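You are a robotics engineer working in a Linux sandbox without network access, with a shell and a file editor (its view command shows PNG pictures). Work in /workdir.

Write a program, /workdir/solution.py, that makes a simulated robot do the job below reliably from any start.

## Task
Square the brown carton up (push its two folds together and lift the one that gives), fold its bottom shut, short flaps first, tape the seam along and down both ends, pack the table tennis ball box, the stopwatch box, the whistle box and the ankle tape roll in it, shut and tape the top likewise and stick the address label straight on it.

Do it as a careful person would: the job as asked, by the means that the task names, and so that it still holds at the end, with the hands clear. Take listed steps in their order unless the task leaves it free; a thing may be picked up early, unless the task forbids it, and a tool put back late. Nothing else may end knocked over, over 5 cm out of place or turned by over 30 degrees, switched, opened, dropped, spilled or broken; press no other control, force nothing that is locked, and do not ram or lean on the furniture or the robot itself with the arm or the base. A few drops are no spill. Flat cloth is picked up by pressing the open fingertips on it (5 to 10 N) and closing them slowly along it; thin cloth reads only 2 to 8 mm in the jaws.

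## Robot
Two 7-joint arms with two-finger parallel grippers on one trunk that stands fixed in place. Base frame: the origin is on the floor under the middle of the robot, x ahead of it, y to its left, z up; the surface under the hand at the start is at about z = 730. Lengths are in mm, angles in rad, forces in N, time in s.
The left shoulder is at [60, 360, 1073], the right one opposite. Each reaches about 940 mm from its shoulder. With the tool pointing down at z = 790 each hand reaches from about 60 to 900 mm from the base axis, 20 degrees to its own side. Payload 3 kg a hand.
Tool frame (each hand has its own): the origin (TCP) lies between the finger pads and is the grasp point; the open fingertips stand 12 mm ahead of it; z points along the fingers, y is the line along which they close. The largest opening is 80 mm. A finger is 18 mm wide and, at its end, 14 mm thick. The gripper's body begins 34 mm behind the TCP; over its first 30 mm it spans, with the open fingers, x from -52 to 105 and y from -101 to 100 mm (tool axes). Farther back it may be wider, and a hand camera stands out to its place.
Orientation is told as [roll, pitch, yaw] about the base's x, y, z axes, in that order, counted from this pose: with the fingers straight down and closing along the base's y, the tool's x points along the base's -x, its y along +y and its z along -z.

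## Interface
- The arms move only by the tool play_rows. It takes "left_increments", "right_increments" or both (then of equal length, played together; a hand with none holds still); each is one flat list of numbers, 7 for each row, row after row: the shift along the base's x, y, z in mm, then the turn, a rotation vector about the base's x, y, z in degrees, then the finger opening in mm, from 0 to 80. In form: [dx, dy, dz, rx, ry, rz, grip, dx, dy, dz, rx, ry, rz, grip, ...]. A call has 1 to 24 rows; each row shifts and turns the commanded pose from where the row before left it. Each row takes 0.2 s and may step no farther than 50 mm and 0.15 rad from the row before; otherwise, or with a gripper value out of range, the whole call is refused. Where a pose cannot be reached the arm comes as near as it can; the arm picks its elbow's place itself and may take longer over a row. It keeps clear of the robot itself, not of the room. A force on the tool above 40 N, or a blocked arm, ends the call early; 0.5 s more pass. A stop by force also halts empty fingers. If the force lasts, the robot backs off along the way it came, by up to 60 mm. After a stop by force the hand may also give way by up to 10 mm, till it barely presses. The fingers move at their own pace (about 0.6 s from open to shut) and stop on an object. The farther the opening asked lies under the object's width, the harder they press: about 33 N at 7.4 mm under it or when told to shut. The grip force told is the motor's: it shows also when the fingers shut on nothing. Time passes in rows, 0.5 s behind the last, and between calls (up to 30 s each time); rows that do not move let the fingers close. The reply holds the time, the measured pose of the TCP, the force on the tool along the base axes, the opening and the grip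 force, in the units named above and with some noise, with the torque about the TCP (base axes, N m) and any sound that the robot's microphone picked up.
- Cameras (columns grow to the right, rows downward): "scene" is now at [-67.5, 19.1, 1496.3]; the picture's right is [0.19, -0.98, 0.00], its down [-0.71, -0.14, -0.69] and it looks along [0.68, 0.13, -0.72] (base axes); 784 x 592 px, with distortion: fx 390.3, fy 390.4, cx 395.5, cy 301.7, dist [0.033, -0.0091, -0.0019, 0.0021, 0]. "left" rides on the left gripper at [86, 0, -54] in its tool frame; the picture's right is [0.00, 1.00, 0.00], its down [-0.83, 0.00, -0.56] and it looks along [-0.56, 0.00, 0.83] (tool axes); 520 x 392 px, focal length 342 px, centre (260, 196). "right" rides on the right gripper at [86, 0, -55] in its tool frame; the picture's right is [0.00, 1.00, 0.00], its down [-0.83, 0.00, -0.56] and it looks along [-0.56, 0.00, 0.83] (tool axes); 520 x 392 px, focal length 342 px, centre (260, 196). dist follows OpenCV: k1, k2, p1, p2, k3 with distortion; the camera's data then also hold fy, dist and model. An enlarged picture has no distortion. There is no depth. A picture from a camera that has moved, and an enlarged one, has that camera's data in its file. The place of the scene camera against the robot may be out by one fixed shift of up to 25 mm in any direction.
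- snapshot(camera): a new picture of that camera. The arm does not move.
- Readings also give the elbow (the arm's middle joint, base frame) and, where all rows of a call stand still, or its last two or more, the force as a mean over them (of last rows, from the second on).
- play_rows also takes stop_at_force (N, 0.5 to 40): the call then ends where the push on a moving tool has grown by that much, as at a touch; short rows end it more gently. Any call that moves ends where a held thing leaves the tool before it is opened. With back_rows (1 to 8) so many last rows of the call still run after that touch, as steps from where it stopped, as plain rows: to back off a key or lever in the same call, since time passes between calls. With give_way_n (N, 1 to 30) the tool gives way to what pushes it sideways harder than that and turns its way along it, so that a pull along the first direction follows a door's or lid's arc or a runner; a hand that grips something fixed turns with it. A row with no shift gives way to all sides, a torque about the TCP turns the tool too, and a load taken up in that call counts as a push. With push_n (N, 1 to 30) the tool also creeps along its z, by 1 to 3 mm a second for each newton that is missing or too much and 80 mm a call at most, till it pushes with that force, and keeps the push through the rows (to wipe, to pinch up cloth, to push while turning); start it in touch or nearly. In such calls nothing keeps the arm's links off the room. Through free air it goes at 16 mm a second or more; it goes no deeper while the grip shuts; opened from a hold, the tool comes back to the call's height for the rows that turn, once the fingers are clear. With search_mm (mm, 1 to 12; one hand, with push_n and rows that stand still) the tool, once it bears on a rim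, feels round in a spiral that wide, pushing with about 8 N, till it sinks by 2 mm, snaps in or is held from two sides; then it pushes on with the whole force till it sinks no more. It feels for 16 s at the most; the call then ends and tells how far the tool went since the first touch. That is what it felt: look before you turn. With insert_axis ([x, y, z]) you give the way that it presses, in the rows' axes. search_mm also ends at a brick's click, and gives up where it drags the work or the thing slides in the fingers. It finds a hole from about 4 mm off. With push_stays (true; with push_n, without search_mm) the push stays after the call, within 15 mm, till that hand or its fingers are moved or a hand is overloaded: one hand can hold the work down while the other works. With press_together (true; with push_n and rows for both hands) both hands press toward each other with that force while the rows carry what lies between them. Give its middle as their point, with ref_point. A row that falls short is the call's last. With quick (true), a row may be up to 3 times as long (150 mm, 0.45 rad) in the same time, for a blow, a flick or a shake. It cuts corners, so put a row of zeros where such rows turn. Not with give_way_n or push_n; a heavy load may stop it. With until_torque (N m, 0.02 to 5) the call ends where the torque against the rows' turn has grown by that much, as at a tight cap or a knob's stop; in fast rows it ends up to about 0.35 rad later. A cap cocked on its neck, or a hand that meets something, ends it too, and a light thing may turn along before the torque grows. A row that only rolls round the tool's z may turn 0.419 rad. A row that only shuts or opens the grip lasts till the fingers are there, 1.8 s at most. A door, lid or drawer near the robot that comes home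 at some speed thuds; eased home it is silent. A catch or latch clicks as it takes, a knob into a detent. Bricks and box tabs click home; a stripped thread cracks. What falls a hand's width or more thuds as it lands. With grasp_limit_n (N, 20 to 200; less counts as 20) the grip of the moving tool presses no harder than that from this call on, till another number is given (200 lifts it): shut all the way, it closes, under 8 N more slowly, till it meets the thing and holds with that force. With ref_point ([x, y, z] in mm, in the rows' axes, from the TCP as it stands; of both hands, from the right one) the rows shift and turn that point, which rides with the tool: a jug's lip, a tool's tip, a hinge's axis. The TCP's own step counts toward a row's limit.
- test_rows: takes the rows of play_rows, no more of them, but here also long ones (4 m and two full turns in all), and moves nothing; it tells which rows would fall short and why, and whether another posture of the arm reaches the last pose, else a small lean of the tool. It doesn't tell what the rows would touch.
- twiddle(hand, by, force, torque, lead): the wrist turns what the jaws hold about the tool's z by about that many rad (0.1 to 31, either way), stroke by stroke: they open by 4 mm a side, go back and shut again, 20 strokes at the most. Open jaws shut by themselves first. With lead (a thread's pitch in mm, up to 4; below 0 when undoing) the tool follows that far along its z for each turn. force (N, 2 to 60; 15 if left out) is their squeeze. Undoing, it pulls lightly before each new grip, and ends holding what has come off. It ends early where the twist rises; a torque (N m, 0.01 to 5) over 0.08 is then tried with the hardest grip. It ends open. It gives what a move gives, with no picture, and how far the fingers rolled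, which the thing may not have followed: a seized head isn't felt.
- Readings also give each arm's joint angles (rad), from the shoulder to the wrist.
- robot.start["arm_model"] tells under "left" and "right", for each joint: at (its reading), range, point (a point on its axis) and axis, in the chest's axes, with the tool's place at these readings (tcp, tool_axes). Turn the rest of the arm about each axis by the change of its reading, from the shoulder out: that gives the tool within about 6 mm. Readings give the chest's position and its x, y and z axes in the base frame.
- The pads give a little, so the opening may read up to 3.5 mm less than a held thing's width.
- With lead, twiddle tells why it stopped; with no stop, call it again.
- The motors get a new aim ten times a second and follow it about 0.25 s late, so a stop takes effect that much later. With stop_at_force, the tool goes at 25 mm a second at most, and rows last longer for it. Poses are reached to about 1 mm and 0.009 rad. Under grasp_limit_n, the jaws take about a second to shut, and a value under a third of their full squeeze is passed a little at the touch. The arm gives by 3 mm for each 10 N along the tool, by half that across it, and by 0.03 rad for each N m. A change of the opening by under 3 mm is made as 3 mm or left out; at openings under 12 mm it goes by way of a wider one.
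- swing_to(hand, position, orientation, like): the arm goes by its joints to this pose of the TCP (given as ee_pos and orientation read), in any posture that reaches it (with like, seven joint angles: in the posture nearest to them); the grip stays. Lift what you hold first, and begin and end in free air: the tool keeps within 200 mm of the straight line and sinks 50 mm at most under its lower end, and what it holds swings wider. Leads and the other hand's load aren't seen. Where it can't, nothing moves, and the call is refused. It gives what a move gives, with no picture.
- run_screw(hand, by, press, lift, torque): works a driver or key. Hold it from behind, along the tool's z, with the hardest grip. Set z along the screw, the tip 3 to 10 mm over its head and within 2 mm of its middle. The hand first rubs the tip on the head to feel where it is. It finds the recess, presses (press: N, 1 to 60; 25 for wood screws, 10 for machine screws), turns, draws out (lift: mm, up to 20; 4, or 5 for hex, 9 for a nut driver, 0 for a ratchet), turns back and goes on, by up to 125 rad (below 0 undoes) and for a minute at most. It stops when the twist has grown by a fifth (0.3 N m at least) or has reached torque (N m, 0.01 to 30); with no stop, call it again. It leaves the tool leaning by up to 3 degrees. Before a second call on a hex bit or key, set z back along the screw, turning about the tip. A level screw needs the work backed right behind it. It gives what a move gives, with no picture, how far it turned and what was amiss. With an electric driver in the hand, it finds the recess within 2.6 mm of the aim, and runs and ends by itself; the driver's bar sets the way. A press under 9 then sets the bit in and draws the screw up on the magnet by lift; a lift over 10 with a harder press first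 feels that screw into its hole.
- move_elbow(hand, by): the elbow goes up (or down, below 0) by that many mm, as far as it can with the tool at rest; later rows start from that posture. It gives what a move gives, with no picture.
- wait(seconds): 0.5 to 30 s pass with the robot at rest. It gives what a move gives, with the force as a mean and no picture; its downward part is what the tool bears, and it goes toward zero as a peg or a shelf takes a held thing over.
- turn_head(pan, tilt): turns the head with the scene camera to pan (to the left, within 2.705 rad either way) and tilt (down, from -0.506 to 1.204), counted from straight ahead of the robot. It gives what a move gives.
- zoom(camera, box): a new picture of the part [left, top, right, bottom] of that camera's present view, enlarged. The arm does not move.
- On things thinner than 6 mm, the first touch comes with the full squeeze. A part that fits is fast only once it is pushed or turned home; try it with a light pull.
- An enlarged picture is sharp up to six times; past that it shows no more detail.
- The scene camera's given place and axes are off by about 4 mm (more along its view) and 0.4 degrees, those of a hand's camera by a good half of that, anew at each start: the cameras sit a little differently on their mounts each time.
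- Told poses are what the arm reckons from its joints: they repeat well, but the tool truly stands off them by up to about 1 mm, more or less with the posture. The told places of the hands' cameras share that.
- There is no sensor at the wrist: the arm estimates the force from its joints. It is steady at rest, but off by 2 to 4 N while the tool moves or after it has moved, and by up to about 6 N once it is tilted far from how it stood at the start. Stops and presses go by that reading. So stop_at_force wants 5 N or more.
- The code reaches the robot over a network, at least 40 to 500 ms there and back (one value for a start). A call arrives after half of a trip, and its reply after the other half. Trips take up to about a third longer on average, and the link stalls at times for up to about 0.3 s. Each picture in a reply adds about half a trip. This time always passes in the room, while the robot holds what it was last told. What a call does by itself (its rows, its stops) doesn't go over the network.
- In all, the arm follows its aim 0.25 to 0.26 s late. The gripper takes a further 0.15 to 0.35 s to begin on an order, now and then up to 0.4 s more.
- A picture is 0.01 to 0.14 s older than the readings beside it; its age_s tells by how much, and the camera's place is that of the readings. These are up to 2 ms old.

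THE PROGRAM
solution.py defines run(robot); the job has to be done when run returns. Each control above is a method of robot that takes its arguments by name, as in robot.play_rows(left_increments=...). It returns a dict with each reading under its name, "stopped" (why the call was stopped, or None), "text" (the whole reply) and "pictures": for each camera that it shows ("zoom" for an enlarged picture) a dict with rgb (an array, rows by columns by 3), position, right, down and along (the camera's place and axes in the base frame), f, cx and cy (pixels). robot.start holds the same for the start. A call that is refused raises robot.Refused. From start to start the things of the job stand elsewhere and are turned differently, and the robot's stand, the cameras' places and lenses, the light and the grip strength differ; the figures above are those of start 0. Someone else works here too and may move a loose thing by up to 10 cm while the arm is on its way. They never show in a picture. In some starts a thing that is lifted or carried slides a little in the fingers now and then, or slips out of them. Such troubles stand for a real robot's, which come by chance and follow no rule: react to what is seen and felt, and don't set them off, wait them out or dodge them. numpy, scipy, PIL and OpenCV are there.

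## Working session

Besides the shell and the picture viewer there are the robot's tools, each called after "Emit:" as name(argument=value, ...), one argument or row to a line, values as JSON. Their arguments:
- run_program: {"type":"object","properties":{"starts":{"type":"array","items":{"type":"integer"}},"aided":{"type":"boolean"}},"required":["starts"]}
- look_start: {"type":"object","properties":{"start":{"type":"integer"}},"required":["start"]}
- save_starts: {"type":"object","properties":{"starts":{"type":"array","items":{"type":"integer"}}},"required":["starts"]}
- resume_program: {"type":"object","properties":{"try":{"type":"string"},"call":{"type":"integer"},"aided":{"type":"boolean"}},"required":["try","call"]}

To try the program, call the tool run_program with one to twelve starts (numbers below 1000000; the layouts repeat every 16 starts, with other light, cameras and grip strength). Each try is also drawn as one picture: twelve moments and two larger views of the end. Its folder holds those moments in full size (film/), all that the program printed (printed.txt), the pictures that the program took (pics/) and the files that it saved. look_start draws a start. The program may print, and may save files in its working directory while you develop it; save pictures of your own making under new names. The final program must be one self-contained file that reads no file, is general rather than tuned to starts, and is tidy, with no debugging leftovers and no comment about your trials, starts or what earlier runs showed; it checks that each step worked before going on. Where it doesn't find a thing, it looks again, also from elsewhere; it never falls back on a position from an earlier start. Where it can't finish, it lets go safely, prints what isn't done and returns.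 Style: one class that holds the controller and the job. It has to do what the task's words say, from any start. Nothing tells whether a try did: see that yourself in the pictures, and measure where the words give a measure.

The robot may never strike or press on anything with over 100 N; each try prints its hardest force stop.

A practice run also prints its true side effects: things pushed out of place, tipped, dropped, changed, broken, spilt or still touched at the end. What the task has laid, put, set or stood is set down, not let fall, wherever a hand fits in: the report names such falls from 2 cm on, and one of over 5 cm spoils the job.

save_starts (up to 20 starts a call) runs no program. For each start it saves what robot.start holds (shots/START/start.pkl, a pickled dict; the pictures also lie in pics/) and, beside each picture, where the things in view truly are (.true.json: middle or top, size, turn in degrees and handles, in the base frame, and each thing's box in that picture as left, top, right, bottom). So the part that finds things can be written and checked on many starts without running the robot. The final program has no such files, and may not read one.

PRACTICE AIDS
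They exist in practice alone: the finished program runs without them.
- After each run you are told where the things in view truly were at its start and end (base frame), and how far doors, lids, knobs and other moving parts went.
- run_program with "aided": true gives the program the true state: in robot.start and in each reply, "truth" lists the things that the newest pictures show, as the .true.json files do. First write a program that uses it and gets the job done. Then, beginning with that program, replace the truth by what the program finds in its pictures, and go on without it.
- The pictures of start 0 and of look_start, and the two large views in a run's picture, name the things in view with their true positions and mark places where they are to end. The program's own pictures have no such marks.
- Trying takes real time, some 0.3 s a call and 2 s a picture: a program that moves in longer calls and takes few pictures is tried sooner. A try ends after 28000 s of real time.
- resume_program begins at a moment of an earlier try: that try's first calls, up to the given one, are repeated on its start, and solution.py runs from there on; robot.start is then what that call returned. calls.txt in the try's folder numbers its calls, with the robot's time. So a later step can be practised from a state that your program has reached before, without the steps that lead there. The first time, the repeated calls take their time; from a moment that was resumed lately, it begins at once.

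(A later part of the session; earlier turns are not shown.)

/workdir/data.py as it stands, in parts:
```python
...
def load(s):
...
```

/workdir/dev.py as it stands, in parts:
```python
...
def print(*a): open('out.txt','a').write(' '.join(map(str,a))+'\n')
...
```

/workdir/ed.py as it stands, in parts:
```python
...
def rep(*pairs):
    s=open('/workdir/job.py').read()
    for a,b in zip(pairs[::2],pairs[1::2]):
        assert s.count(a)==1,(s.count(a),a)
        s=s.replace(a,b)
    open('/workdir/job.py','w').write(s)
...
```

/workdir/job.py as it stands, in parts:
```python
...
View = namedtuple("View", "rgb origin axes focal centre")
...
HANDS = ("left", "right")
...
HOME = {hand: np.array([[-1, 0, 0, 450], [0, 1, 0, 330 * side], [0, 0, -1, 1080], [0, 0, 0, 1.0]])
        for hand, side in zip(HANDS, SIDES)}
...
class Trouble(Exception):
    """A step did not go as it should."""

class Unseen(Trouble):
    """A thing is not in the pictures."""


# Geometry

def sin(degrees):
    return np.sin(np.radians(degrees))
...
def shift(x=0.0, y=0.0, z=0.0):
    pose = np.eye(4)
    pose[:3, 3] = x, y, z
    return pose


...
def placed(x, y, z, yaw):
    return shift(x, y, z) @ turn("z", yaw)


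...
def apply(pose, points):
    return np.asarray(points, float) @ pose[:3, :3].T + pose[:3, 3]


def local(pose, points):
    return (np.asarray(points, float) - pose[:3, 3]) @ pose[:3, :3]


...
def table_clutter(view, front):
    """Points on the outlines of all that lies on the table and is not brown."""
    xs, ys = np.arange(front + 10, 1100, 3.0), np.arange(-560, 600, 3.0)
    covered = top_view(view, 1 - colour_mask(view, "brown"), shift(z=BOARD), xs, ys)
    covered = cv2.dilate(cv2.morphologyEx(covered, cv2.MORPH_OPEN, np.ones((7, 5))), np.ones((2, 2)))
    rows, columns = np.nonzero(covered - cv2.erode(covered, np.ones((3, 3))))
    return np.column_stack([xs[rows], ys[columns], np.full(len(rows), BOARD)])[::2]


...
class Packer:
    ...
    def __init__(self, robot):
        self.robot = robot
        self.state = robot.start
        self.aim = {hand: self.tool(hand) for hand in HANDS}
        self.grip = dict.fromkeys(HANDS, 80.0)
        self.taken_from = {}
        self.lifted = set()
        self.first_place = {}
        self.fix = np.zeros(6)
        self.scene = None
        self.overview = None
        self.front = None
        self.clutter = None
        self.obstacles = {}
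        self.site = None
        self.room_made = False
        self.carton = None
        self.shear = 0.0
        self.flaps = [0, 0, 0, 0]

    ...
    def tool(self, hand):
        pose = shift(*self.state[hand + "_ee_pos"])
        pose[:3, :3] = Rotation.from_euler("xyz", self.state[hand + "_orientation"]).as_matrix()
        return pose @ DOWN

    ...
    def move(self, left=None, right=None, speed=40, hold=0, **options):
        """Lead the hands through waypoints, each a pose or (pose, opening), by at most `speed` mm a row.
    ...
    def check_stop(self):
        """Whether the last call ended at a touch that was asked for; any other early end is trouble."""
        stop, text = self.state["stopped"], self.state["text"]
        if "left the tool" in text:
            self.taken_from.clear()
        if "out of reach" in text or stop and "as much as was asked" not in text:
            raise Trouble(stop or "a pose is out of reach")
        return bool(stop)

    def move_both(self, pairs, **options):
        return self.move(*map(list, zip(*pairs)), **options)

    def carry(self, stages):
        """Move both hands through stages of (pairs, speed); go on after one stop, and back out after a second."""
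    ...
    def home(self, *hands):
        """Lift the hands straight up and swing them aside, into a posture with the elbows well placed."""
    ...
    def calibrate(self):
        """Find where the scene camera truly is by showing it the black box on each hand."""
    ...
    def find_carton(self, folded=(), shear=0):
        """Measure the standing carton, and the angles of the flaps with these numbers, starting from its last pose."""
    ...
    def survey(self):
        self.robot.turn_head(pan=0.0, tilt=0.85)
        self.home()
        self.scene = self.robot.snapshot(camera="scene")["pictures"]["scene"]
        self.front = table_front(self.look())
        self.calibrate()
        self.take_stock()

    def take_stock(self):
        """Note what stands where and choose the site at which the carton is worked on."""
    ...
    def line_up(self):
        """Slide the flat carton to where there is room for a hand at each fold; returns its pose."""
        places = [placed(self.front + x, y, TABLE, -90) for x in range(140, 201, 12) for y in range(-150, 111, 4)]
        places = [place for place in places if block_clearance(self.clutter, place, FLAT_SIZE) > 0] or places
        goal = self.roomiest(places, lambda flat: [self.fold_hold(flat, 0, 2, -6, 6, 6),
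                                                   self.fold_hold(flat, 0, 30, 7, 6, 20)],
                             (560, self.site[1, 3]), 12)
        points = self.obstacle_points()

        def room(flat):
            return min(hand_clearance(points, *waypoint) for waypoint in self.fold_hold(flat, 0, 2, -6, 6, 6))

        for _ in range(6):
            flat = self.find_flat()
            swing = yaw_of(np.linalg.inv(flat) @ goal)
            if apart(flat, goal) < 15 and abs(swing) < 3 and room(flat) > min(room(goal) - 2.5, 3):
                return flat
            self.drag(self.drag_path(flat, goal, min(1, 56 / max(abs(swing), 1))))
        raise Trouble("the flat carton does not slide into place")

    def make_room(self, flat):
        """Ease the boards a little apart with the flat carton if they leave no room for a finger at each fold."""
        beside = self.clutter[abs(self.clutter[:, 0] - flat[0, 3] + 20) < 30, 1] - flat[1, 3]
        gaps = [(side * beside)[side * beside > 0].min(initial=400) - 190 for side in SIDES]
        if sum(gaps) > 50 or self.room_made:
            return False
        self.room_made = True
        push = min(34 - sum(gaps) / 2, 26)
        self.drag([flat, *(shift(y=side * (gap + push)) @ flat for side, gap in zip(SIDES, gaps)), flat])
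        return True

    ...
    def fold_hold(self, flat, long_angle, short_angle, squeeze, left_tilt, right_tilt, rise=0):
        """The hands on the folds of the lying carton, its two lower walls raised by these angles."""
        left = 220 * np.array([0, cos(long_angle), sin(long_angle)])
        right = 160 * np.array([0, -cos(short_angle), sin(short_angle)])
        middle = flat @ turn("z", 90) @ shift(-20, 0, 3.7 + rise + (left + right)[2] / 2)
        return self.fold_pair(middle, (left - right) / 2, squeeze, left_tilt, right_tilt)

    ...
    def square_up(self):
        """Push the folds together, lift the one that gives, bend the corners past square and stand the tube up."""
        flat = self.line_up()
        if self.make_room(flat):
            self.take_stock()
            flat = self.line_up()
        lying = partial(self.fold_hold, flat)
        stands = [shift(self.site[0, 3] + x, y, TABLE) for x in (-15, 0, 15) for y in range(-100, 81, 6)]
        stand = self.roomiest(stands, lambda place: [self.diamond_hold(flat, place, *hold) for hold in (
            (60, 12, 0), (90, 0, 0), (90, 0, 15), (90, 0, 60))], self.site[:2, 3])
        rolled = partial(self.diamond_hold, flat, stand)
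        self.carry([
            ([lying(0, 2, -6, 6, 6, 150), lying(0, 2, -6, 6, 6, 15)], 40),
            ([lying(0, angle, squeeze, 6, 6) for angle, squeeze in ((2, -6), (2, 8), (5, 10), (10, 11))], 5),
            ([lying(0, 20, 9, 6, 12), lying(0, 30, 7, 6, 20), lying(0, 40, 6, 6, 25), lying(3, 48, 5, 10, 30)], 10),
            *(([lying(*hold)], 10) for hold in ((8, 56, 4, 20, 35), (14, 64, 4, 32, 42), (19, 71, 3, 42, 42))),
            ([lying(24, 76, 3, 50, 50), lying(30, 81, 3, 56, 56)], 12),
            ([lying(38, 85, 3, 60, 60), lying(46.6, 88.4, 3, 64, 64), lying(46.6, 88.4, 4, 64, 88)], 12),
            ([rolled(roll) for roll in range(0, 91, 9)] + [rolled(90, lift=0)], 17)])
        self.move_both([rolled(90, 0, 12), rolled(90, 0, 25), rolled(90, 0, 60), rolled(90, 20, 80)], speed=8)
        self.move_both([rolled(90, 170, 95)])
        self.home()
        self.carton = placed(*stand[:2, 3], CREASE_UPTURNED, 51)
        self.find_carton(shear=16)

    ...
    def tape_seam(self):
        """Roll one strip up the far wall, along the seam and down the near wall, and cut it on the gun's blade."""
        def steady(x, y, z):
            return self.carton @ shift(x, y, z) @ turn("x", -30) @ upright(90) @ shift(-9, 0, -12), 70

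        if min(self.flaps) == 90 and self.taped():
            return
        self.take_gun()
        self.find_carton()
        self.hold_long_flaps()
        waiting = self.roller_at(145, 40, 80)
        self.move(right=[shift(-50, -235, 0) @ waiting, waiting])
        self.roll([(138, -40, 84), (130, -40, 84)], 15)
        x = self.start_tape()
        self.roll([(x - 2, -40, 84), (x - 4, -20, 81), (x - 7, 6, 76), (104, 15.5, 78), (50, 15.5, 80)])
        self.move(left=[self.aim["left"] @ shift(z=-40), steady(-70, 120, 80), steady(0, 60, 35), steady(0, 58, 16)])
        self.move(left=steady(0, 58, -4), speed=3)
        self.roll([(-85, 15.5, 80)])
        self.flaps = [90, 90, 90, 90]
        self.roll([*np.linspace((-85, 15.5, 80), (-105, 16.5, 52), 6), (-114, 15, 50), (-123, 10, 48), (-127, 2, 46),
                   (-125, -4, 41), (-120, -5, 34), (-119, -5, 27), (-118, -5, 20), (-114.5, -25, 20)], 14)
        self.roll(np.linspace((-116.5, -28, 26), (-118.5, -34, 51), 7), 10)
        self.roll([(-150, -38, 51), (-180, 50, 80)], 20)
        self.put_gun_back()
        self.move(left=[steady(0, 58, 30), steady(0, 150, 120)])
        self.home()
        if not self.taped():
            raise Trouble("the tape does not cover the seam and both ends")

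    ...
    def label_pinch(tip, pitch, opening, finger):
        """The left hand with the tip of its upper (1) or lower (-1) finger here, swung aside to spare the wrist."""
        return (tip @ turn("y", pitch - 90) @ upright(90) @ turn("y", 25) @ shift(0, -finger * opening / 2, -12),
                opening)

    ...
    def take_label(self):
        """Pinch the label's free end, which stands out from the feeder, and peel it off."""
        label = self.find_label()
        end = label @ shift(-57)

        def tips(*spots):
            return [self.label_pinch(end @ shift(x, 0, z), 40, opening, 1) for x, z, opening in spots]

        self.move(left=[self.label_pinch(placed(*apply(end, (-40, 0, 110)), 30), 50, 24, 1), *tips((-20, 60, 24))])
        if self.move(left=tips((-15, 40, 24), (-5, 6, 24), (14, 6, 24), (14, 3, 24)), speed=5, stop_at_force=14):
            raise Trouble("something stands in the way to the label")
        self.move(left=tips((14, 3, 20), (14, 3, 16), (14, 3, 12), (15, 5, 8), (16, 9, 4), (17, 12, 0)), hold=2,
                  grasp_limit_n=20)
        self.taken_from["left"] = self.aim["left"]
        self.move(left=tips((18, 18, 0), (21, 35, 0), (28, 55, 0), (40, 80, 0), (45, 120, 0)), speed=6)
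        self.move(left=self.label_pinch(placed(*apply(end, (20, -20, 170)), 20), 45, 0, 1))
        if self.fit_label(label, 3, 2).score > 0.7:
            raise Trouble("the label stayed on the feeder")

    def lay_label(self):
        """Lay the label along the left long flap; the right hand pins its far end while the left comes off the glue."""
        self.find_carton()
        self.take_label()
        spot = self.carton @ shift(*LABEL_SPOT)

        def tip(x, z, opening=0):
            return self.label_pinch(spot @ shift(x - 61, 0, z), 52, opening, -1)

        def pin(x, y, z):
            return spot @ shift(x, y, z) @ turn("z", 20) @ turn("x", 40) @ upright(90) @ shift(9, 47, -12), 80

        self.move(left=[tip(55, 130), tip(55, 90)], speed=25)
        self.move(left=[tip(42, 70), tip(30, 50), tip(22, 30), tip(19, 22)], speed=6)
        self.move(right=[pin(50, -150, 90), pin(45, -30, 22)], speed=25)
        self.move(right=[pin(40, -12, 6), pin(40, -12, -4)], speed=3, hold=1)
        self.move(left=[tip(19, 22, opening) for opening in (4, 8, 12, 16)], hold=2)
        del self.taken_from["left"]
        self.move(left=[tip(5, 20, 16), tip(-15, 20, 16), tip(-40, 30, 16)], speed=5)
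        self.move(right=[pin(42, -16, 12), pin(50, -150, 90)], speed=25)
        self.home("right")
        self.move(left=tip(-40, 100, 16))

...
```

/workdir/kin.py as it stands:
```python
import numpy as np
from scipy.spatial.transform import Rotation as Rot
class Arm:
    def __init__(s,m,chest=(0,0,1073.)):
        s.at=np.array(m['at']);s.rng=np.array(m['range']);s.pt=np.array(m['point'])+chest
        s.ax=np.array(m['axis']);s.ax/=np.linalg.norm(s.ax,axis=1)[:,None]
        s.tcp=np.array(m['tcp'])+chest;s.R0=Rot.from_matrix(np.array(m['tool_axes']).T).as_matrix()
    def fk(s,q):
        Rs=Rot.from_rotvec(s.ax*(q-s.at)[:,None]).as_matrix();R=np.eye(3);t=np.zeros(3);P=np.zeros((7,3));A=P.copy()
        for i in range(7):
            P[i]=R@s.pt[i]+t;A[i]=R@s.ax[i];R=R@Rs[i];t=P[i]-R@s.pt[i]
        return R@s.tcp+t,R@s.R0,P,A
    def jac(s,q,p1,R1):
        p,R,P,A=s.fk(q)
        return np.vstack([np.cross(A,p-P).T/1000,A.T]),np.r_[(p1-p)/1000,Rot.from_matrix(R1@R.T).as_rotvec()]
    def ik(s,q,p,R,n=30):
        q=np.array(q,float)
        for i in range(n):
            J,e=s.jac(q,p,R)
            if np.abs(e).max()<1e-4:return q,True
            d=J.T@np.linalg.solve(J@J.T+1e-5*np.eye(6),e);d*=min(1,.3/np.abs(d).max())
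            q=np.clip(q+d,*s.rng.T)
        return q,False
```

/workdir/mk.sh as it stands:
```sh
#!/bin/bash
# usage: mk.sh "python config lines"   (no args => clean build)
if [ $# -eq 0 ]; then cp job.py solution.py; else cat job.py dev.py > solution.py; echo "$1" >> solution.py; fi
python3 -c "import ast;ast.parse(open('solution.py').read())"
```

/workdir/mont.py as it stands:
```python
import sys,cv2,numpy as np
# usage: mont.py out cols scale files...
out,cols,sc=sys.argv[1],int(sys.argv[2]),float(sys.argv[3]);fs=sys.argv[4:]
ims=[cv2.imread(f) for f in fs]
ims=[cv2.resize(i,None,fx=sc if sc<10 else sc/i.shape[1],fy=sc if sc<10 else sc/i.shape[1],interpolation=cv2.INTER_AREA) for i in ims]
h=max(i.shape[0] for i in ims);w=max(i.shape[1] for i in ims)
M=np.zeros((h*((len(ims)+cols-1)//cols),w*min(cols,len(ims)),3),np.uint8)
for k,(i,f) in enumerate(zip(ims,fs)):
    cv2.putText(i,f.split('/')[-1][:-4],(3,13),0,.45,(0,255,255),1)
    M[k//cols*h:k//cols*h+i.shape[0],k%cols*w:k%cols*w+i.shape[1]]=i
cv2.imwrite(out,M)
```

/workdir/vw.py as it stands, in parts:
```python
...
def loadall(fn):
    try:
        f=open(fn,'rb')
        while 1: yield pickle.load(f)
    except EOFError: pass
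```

```bash
cd /workdir && ls runs/067_start47/film runs/067_start47/pics | tr '\n' ' '
```

```text
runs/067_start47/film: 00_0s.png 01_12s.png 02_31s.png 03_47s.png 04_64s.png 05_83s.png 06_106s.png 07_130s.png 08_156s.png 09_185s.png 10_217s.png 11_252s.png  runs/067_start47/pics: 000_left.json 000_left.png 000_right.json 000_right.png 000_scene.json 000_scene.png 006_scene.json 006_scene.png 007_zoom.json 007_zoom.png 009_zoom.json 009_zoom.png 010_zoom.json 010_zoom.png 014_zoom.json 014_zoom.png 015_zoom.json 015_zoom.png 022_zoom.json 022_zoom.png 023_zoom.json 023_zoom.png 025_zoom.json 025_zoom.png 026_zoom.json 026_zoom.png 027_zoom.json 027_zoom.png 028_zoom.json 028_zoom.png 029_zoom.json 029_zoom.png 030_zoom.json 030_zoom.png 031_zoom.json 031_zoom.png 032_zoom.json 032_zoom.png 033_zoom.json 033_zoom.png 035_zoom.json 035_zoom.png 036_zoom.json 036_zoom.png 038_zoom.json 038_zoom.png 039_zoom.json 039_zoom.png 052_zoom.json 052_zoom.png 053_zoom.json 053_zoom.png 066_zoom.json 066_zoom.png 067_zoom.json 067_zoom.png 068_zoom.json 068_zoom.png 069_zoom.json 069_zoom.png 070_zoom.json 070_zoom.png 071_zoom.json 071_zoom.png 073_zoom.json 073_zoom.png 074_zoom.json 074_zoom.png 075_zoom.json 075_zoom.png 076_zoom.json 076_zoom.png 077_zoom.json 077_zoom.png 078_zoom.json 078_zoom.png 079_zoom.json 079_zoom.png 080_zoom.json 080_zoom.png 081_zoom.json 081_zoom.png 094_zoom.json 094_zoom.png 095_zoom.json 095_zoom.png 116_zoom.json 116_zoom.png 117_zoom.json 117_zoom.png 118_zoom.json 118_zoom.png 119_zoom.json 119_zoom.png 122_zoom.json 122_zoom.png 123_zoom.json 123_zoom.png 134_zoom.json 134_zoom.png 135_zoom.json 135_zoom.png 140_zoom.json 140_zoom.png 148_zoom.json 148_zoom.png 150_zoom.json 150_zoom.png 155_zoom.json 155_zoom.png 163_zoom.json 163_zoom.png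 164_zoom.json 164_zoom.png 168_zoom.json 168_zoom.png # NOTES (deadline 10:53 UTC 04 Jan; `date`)
```

View /workdir/runs/067_start47/film.png

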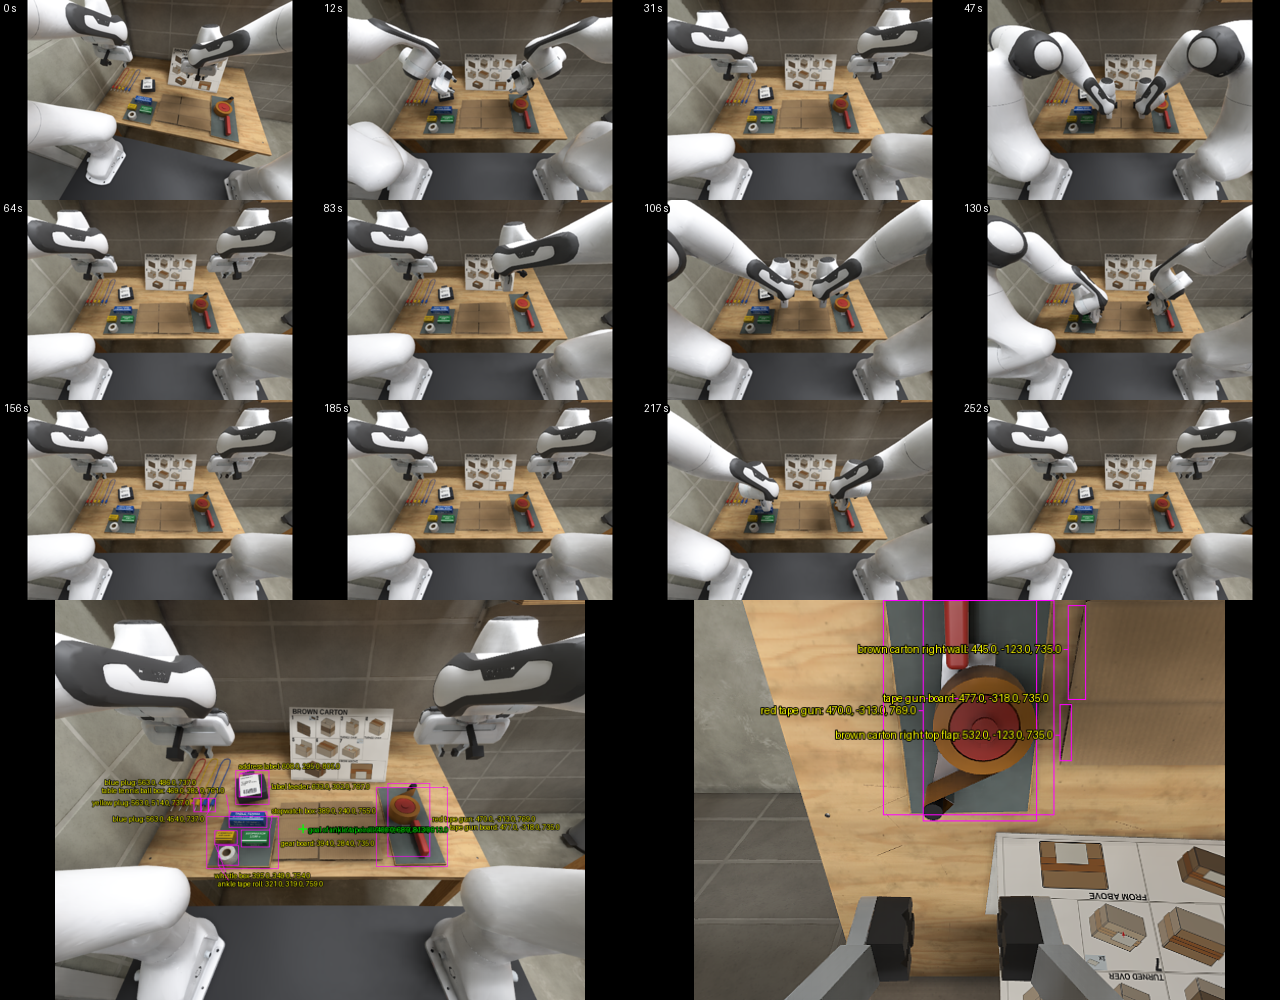

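```bash
cd /workdir && cat vw.py; python3 - <<'E'
import pickle,json
TT=pickle.load(open('TT.pkl','rb'))
print(type(TT), list(TT)[:3])
T=TT[31]
for n in T:
    if 'board' in n or n=='brown carton left wall': print(n,T[n])
E
python3 mont.py v/m.png 2 780 runs/067_start47/pics/066_zoom.png runs/067_start47/pics/070_zoom.png
```

```text
import sys;sys.path.insert(0,'/workdir')
from job import *
import json,glob,pickle
np.set_printoptions(suppress=True,precision=2,linewidth=220)
def view(f,fix=np.zeros(6)):
    j=json.load(open(f[:-3]+'json'));j['rgb']=cv2.imread(f)[...,::-1];return make_view(j,fix)
def loadall(fn):
    try:
        f=open(fn,'rb')
        while 1: yield pickle.load(f)
    except EOFError: pass
<class 'dict'> [16, 17, 18]
brown carton left wall {'name': 'brown carton left wall', 'centre': [458.0, 86.0, 738.0], 'moves': 'turns', 'axis': [-1.0, 0.0, 0.0], 'pivot': [458.0, 6.0, 739.0], 'now': 2.0, 'shut_open': [90.0, 0.0]}
gear board {'name': 'gear board', 'centre': [390.0, 288.0, 735.0], 'size': [210.0, 210.0, 10.0], 'yaw': -90.0, 'tilt': 0, 'foot_top_z': [730.0, 740.0]}
tape gun board {'name': 'tape gun board', 'centre': [472.0, -304.0, 735.0], 'size': [170.0, 360.0, 10.0], 'yaw': -93.0, 'tilt': 0, 'foot_top_z': [730.0, 740.0]}
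```

View /workdir/v/m.png

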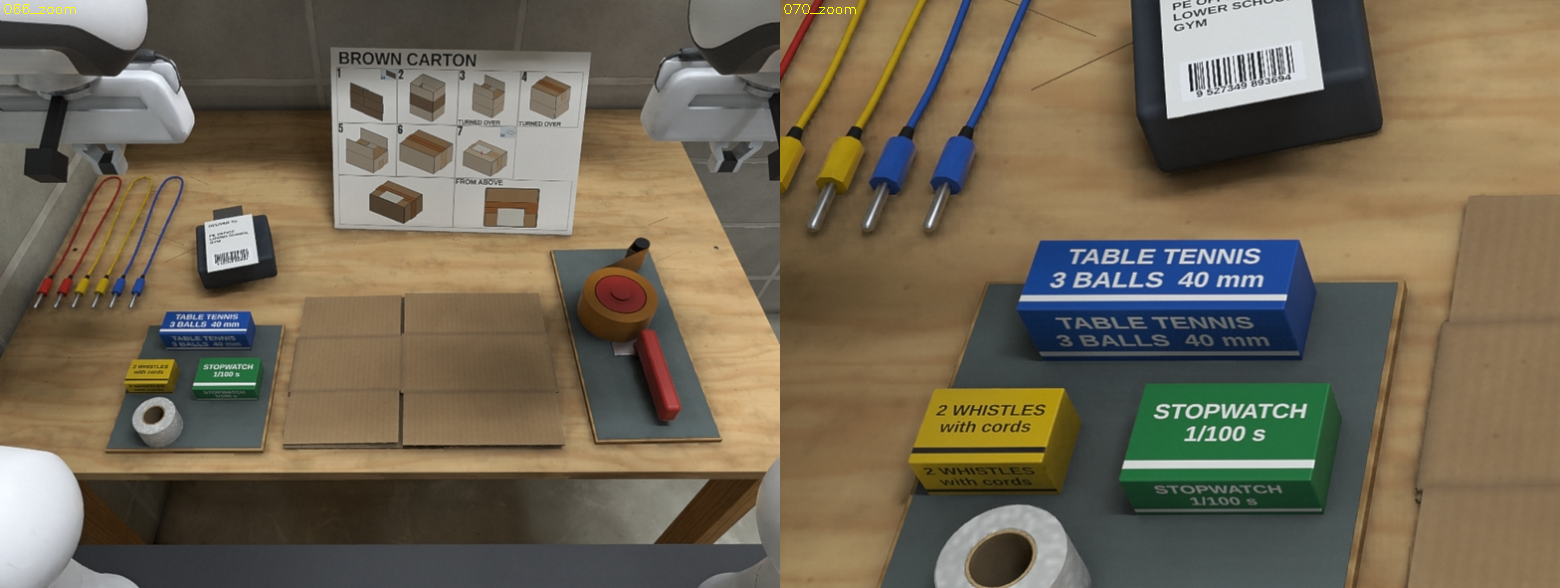

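```bash
cd /workdir && cat > t17.py <<'E'
from vw import *
TT=pickle.load(open('TT.pkl','rb'))
for d in sorted(glob.glob('runs/06[67]_*')):
    s=int(d.split('start')[1]);T=TT[16+s%16]
    st=[x for x in loadall(d+'/stage.pkl') if 'square' in x[1]][0][3]
    v=View(*st['overview']);C=table_clutter(v,st['front']);o=[]
    for n,sd in(('gear board',1),('tape gun board',-1)):
        t=T[n];P=placed(*t['centre'],t['yaw']);L=local(P,C);h=np.array(t['size'])/2
        for ax,sg in((0,1),(0,-1),(1,1),(1,-1)):
            m=(abs(L[:,1-ax])<h[1-ax]-15)&(abs(sg*L[:,ax]-h[ax])<12)
            dr=P[:2,ax]*sg
            if abs(dr[1])>.7 and dr[1]*sd<0 or dr[0]<-.7: o.append(f"{n[:4]}{'y' if abs(dr[1])>.7 else 'x'} {np.median(sg*L[m,ax]-h[ax]):.1f}/{np.max(sg*L[m,ax]-h[ax],initial=-99):.1f}")
    print(s,*o)
E
python3 t17.py 2>&1 | head -20
```

```text
Traceback (most recent call last):
  File "/workdir/t17.py", line 6, in <module>
    v=View(*st['overview']);C=table_clutter(v,st['front']);o=[]
            ~~^^^^^^^^^^^^
KeyError: 'overview'
```

```bash
cd /workdir && sed -i "s/v=View(\*st\['overview'\]);C=table_clutter(v,st\['front'\])/C=table_clutter(View(*st['overview']),st['front']) if 'overview' in st else st['clutter']/" t17.py && python3 t17.py 2>&1 | head -20
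```

```text
32 gearx -5.2/-2.7 geary -7.3/-4.9 tapey -4.7/-2.8 tapex -6.8/-5.0
33 geary -5.8/-3.8 gearx -7.9/-6.1 tapey -5.0/-2.0 tapex -6.0/-6.0
34 gearx -4.3/-2.3 geary -6.5/-4.1 tapey -2.8/-0.6 tapex -4.3/-2.6
35 geary -5.9/-4.6 gearx -4.5/-2.5 tapey -2.7/-0.4 tapex -3.0/-0.4
36 geary -4.6/-2.6 gearx -2.5/-0.3 tapey -2.1/-0.5 tapex -2.0/-0.6
37 geary -5.0/-5.0 gearx -4.0/-4.0 tapey 0.0/0.0 tapex -4.0/-1.0
38 geary -5.3/-3.6 gearx -4.5/-2.6 tapey -3.8/-1.9 tapex -4.4/-1.9
39 geary -4.8/-2.9 gearx -3.3/-1.2 tapey -3.1/-1.5 tapex -3.6/-2.2
38 geary -5.2/-3.4 gearx -3.9/-1.6 tapey -3.6/-1.6 tapex -4.1/-1.9
40 geary -5.1/-3.1 gearx -3.5/-1.6 tapey -3.7/-1.8 tapex -4.1/-1.9
41 geary -5.3/-4.0 gearx -4.2/-1.6 tapey -3.9/-2.0 tapex -5.5/-3.8
42 gearx -4.5/-2.1 geary -4.3/-2.3 tapey -3.9/-2.1 tapex -5.2/-3.0
43 geary -4.5/-2.9 gearx -2.5/-1.0 tapey 0.0/0.0 tapex -3.0/-3.0
44 geary -8.0/-8.0 gearx -5.0/-5.0 tapey -2.8/0.3 tapex -3.4/-1.3
45 geary -5.7/-3.3 gearx -4.9/-3.1 tapey -2.3/-0.9 tapex -3.5/-1.8
46 gearx -1.7/-0.1 geary -4.8/-3.2 tapey -1.6/0.7 tapex -3.9/-1.9
47 geary -4.0/-4.0 gearx -5.0/-5.0 tapey -1.3/0.6 tapex -0.7/0.8
```

```bash
cd /workdir && for d in runs/06[67]_*; do echo -n "${d: -2} "; grep -E "PLAN .*,-90\)" $d/out.txt | head -2 | sed 's/  PLAN//; s/front//; s/room//' | tr -d "'\n"; echo -n " |"; grep -E "PLAN .*,0\) front" $d/out.txt | head -1 | sed -E 's/  PLAN//; s/front [0-9.]+ room//' | tr -d "'\n";  echo -n " |"; grep -E "PLAN " $d/out.txt | head -1 | sed -E 's/  PLAN//; s/front [0-9.]+ room//' | tr -d "'"; done; cat ed.py; cat fake.py | head -60
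```

```text
32  (582,-26,-90)  406.0  [(13,12), (19,37)] | (585,-22,0)  [(86,92), (31,40), (52,38), (59,33)] | (585,-20,21)  [(57,40), (92,74), (88,80), (79,60), (91,66), (87,60), (40,24)]
33  (600,-14,-90)  460.0  [(10,9), (18,53)] | (585,-22,0)  [(100,100), (50,43), (47,65), (46,55)] | (585,-20,21)  [(41,40), (89,75), (92,77), (75,61), (95,72), (96,62), (38,24)]
34  (548,10,-90)  408.0  [(6,37), (6,70)] | (585,-22,0)  [(86,100), (33,40), (48,54), (45,42)] | (585,-20,21)  [(54,41), (89,81), (91,81), (75,61), (90,73), (90,61), (38,25)]
35  (558,-22,-90)  406.0  [(15,25), (17,55)] | (585,-22,0)  [(100,100), (32,40), (51,46), (48,38)] | (585,-20,21)  [(49,41), (93,82), (87,80), (72,61), (100,72), (100,61), (46,25)]
36  (434,-14,-90)  258.0  [(17,13), (28,42)] | (573,-52,0)  [(81,73), (30,34), (24,19), (17,17)] | (558,-20,26)  [(40,42), (52,76), (66,80), (92,60), (100,66), (100,59), (24,48)]
37  (560,-66,-90)  408.0  [(9,8), (16,51)] | (585,-46,0)  [(100,98), (23,40), (34,48), (34,39)] | (585,-44,21)  [(17,42), (83,83), (69,81), (47,61), (94,73), (94,61), (38,26)]
38  (560,-10,-90)  408.0  [(15,12), (17,54)] | (585,-22,0)  [(100,81), (54,40), (68,26), (60,26)] | (585,-20,21)  [(70,35), (100,53), (100,66), (89,39), (100,51), (100,57), (54,19)]
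39  (448,-26,-90)  308.0  [(7,8), (16,49)] | (585,-28,0)  [(84,72), (30,39), (18,18), (16,16)] | (585,-20,21)  [(23,33), (64,54), (75,76), (65,55), (84,50), (84,46), (28,34)]
38  (560,-6,-90)  408.0  [(15,15), (16,54)] | (585,-22,0)  [(100,81), (54,40), (69,26), (60,26)] | (585,-20,21)  [(70,35), (100,52), (100,66), (89,38), (100,50), (100,57), (54,18)]
40  (582,-74,-90)  406.0  [(13,13), (16,42)] | (585,-46,0)  [(86,100), (24,40), (38,62), (40,46)] | (585,-44,21)  [(15,45), (84,84), (74,81), (60,61), (96,73), (94,63), (38,29)]
41  (558,-74,-90)  406.0  [(12,12), (17,54)] | (585,-46,0)  [(74,100), (23,40), (32,73), (31,52)] | (585,-44,21)  [(16,47), (76,86), (68,82), (39,61), (93,73), (89,64), (38,31)]
42  (598,-42,-90)  458.0  [(14,34), (37,59)] | (585,-22,0)  [(100,100), (58,41), (82,86), (65,67)] | (585,-20,21)  [(68,47), (100,79), (100,81), (93,61), (100,73), (100,65), (53,31)]
43  (520,-30,-90)  356.0  [(15,16), (17,39)] | (585,-22,0)  [(100,98), (30,40), (39,51), (39,37)] | (585,-20,21)  [(31,53), (83,87), (77,89), (56,61), (88,79), (85,67), (36,38)]
44  (694,-62,-90)  494.0  [(7,7), (16,37)] | (598,-34,0)  [(99,100), (19,53), (36,72), (41,65)] | (598,-36,18)  [(17,48), (85,80), (97,88), (68,61), (100,78), (100,80), (49,32)]
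45  (584,-102,-90)  408.0  [(11,8), (17,37)] | (585,-76,0)  [(100,90), (23,40), (34,43), (35,36)] | (585,-76,21)  [(17,40), (83,76), (68,80), (47,61), (93,69), (89,60), (38,24)]
46  (632,-26,-90)  456.0  [(12,14), (35,43)] | (585,-22,0)  [(100,100), (44,42), (93,74), (67,66)] | (585,-20,21)  [(66,46), (100,79), (100,81), (86,61), (100,73), (100,65), (50,30)]
47  (420,-6,-90)  256.0  [(-4,-3), (1,47)] (444,-10,-90)  256.0  [(5,8), (6,37)] | (556,-22,0)  [(89,70), (30,33), (28,17), (20,16)] | (556,-20,27)  [(24,27), (78,58), (78,71), (65,60), (88,55), (85,48), (33,37)]
import sys
def rep(*pairs):
    s=open('/workdir/job.py').read()
    for a,b in zip(pairs[::2],pairs[1::2]):
        assert s.count(a)==1,(s.count(a),a)
        s=s.replace(a,b)
    open('/workdir/job.py','w').write(s)
def fn(name,text):
    """replace def name (method or function) by text"""
    import ast
    s=open('/workdir/job.py').read();L=s.split('\n');t=ast.parse(s)
    nodes=[n for n in t.body if isinstance(n,ast.FunctionDef)]+[m for n in t.body if isinstance(n,ast.ClassDef) for m in n.body if isinstance(m,ast.FunctionDef)]
    n,=[n for n in nodes if n.name==name];a=min([n.lineno]+[d.lineno for d in n.decorator_list])
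    L[a-1:n.end_lineno]=text.strip('\n').split('\n');open('/workdir/job.py','w').write('\n'.join(L))
"""kinematic dry run of job.py: joint margins per function"""
import job,sys,pickle,collections
from job import *
from kin import Arm
np.set_printoptions(suppress=True,precision=2,linewidth=200)
st=pickle.load(open('shots/4/start.pkl','rb'));TT=pickle.load(open('TT.pkl','rb'))
class Fake:
    Refused=KeyError
    def __init__(s):
        s.A={h:Arm(st['arm_model'][h]) for h in HANDS};s.q={h:np.array(st[h+'_joint angles']) for h in HANDS};s.g={h:80 for h in HANDS}
        s.P={h:list(s.A[h].fk(s.q[h])[:2]) for h in HANDS};s.log=collections.defaultdict(list);s.w={h:0 for h in HANDS};s.start=s.rd();s.tag=''
    def rd(s):
        o=dict(text='heard: rip snap',stopped=None)
        for h in HANDS:
            p,R=s.P[h];o[h+'_ee_pos']=p;o[h+'_orientation']=Rotation.from_matrix(R@DOWN[:3,:3]).as_euler('xyz');o[h+'_gripper_width']=max(s.g[h],s.w[h])
            o[h+'_elbow']=s.A[h].fk(s.q[h])[2][3];o[h+'_force']=o[h+'_torque']=np.zeros(3);o[h+'_finger_force']=30;o[h+'_joint angles']=s.q[h]
        return o
    def play_rows(s,**k):
        f=sys._getframe(1)
        while f.f_code.co_name in('move_both','roll','set_grip','carry','move','play','swing'): f=f.f_back
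        for h in HANDS:
            for r in np.reshape(k.get(h+'_increments',[]),(-1,7)):
                s.P[h]=[s.P[h][0]+r[:3],Rotation.from_rotvec(r[3:6],degrees=True).as_matrix()@s.P[h][1]];s.g[h]=r[6]
                s.q[h],ok=s.A[h].ik(s.q[h],*s.P[h]);s.log[s.tag,f.f_code.co_name,h[0]].append([*s.q[h],s.A[h].fk(s.q[h])[2][3][1],not ok,f.f_lineno])
        return s.rd()
    def swing_to(s,hand,position,orientation,like):
        s.P[hand]=[np.array(position),Rotation.from_euler('xyz',orientation).as_matrix()@DOWN[:3,:3]];s.q[hand]=s.A[hand].ik(like,*s.P[hand])[0];return s.rd()
    def move_elbow(s,hand,by):
        A=s.A[hand];z0=A.fk(s.q[hand])[2][3][2]
        for i in range(60):
            q=s.q[hand];n=np.linalg.svd(A.jac(q,*s.P[hand])[0])[2][-1];z=A.fk(q)[2][3][2]
            c=[A.ik(q+d*n,*s.P[hand])[0] for d in(.05,-.05)];b=max(c,key=lambda q:np.sign(by)*A.fk(q)[2][3][2]);zb=A.fk(b)[2][3][2]
            if (zb-z)*np.sign(by)<.8 or abs(zb-z0)>abs(by): break
            s.q[hand]=b
        return s.rd()
    def report(s,all=False):
        for k,v in s.log.items():
            v=np.array(v);lo,hi=v.min(0),v.max(0);w=[]
            for name,val,lim,i in(('q3',np.abs(v[:,2]),2.2,2),('q4',v[:,3],2.86,3),('-q4',-v[:,3],-.7,3),('q5',np.abs(v[:,4]),2.6,4),('-q6',-v[:,5],.3,5),('q7',v[:,6],1.65,6),('-q7',-v[:,6],3.3,6),('ey',v[:,7],430,7),('FAIL',v[:,8],.5,8)):
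                if val.max()>lim: w.append(f'{name}={val.max():.2f}@{int(v[val.argmax(),9])}')
            if w or all: print('  ',*k,*w)
class Dry(Packer):
    def find_carton(s,*a,**k): pass
    def wrist_view(s,h): pass
    def look(s,*a): pass
    def take_gun(s):
        g=gun_grasp(s.gun);s.move(right=[shift(z=150)@g,g]);s.home('right');s.taken_from['right']=g
    def find_label(s): return s.label
    def heard(s,x): return True
def dry(n,x,y,yaw):
    job.SEAM_YAW=yaw;job.taped_part=lambda *a:1
    r=Fake();d=Dry(r);T=TT[n];g=T['red tape gun'];d.gun=placed(*g['handles'][0],g['yaw']);l=T['address label'];d.label=placed(*l['centre'],l['yaw']+90);d.site=placed(x,y,908,yaw)
    d.home();return r,d
```

```bash
cd /workdir && cp job.py job_067.py && python3 - <<'E'
from ed import *
rep('np.ones((7, 5))), np.ones((2, 2)))','np.ones((7, 5))), np.ones((3, 3)))',
'''class Unseen(Trouble):
    """A thing is not in the pictures."""
''','''class Unseen(Trouble):
    """A thing is not in the pictures."""


class Slipped(Trouble):
    """A hand no longer feels what it held."""
''',
'''            self.taken_from.clear()
''','''            self.taken_from.clear()
            raise Slipped(stop)
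''',
'''        self.room_made = False
''','''        self.finger_room = 54
''',
'''        if sum(gaps) > 50 or self.room_made:
            return False
        self.room_made = True
        push = min(34 - sum(gaps) / 2, 26)
''','''        if sum(gaps) > self.finger_room:
            return False
        push = min((self.finger_room + 18 - sum(gaps)) / 2, 30)
''',
'''        self.calibrate()
        self.take_stock()
''','''        self.calibrate()
''',
'''room(flat) > min(room(goal) - 2.5, 3)''','''room(flat) > min(room(goal) - 2.5, 4)''',
'''        flat = self.line_up()
        if self.make_room(flat):''','''        self.take_stock()
        flat = self.line_up()
        if self.make_room(flat):''',
'''        self.carry([
            ([lying(0, 2, -6, 6, 6, 150), lying(0, 2, -6, 6, 6, 15)], 40),
            ([lying(0, angle, squeeze, 6, 6) for angle, squeeze in ((2, -6), (2, 8), (5, 10), (10, 11))], 5),
''','''        self.move_both([lying(0, 2, -6, 6, 6, rise) for rise in (150, 60)])
        self.move_both([lying(0, 2, -6, 6, 6)], speed=7)
        if max(self.tool(hand)[2, 3] - self.aim[hand][2, 3] for hand in HANDS) > 2.5:
            self.finger_room = 64
            raise Trouble("the fingers do not get down beside the folds")
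        self.carry([
            ([lying(0, angle, squeeze, 6, 6) for angle, squeeze in ((2, 8), (5, 10), (10, 11))], 5),
''')
E
python3 - <<'E'
from vw import *
class P(Packer):
    def __init__(s): pass
p=P()
for w,g in p.fold_hold(placed(444,-10,730,-90),0,2,-6,6,6):
    print(w[:3,3], apply(w,[(-9,0,12),(9,0,12)]))
E
grep -h -A1 "square_up:861" runs/067_start4[0-4]/out.txt | grep -E "square_up" | awk 'NR%18<5' | cut -c1-90 | head -12
```

```text
[424.   196.05 743.61] [[424.   185.85 732.62]
 [424.   203.75 730.74]]
[ 424.   -216.05  749.37] [[ 424.   -205.85  738.38]
 [ 424.   -223.75  736.5 ]]
    L square_up:861 c55 (563,131,759) e (-0.1,-0.3,0.4) F (-0,0,1) w 25.9 ey 294 q (0.2,0.
    R square_up:861 c55 (565,-280,764) e (0.2,0.7,-0.9) F (0,2,1) w 25.9 ey -338 q (0.1,0.
    L square_up:861 c56 (565,124,743) e (1.4,10.8,-1.8) F (-1,26,1) w 25.9 ey 285 q (0.2,0
    R square_up:861 c56 (566,-273,770) e (1.4,-10.3,-0.7) F (0,-24,2) w 25.9 ey -333 q (0.
    R square_up:861 c65 (581,-139,879) e (2.5,-7.9,-1.6) F (3,-12,4) w 26.2 ey -453 q (-0.
    L square_up:869 c67 (575,129,908) e (-0.6,-0.3,-0.0) F (-2,-2,-1) w 25.9 ey 342 q (0.0
    L square_up:861 c44 (538,130,758) e (0.7,-0.2,-0.1) F (-0,-1,1) w 25.9 ey 289 q (0.2,0
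    R square_up:861 c44 (545,-282,763) e (-0.1,-0.2,-1.0) F (-2,-2,1) w 25.9 ey -334 q (0.
    L square_up:861 c45 (538,123,743) e (0.8,11.1,-1.2) F (-0,25,0) w 26.1 ey 280 q (0.3,0
    L square_up:861 c54 (578,48,881) e (2.2,7.5,0.3) F (-2,14,1) w 25.8 ey 395 q (-0.3,0.8
    R square_up:861 c54 (581,-138,881) e (2.1,-7.1,0.2) F (0,-15,9) w 25.9 ey -442 q (-0.5
    L square_up:869 c56 (576,130,909) e (0.7,0.4,0.6) F (0,-0,-1) w 25.9 ey 332 q (0.1,0.4
```

```bash
cd /workdir && python3 - <<'E'
from ed import *
rep("for angle, squeeze in ((2, 8), (5, 10), (10, 11))], 5)","for angle, squeeze in ((2, -6), (2, 8), (5, 10), (10, 11))], 5)",
'''        self.taken_from["left"] = self.aim["left"]
        self.move(left=tips((18, 18, 0), (21, 35, 0), (28, 55, 0), (40, 80, 0), (45, 120, 0)), speed=6)
        self.move(left=self.label_pinch(''','''        self.lifted.add("address label")
        for waypoint in tips((18, 18, 0), (21, 35, 0), (28, 55, 0), (40, 80, 0), (45, 120, 0)):
            with suppress(Slipped):  # The fingers only shut fully as the label straightens, which can feel like a slip.
                self.move(left=waypoint, speed=6)
        self.taken_from["left"] = tips((17, 12, 0))[0][0]
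        self.move(left=self.label_pinch(''',
'''        self.find_carton()
        self.take_label()
        spot =''','''        self.find_carton()
        try:
            self.take_label()
        except Unseen:
            if "address label" not in self.lifted:  # Once off the feeder, it clings to a finger.
                raise
        aside = shift(60, -120) @ HOME["right"]
        spot =''',
'''        self.move(left=[tip(55, 130), tip(55, 90)], speed=25)
''','''        self.move(right=aside)
        self.move(left=[tip(55, 130), tip(55, 90)], speed=25)
''',
'''pin(50, -150, 90)], speed=25)
        self.home("right")
''','''pin(50, -150, 90), aside], speed=25)
''')
E
./mk.sh "FAILS=4"
```

```text
(no output)
```

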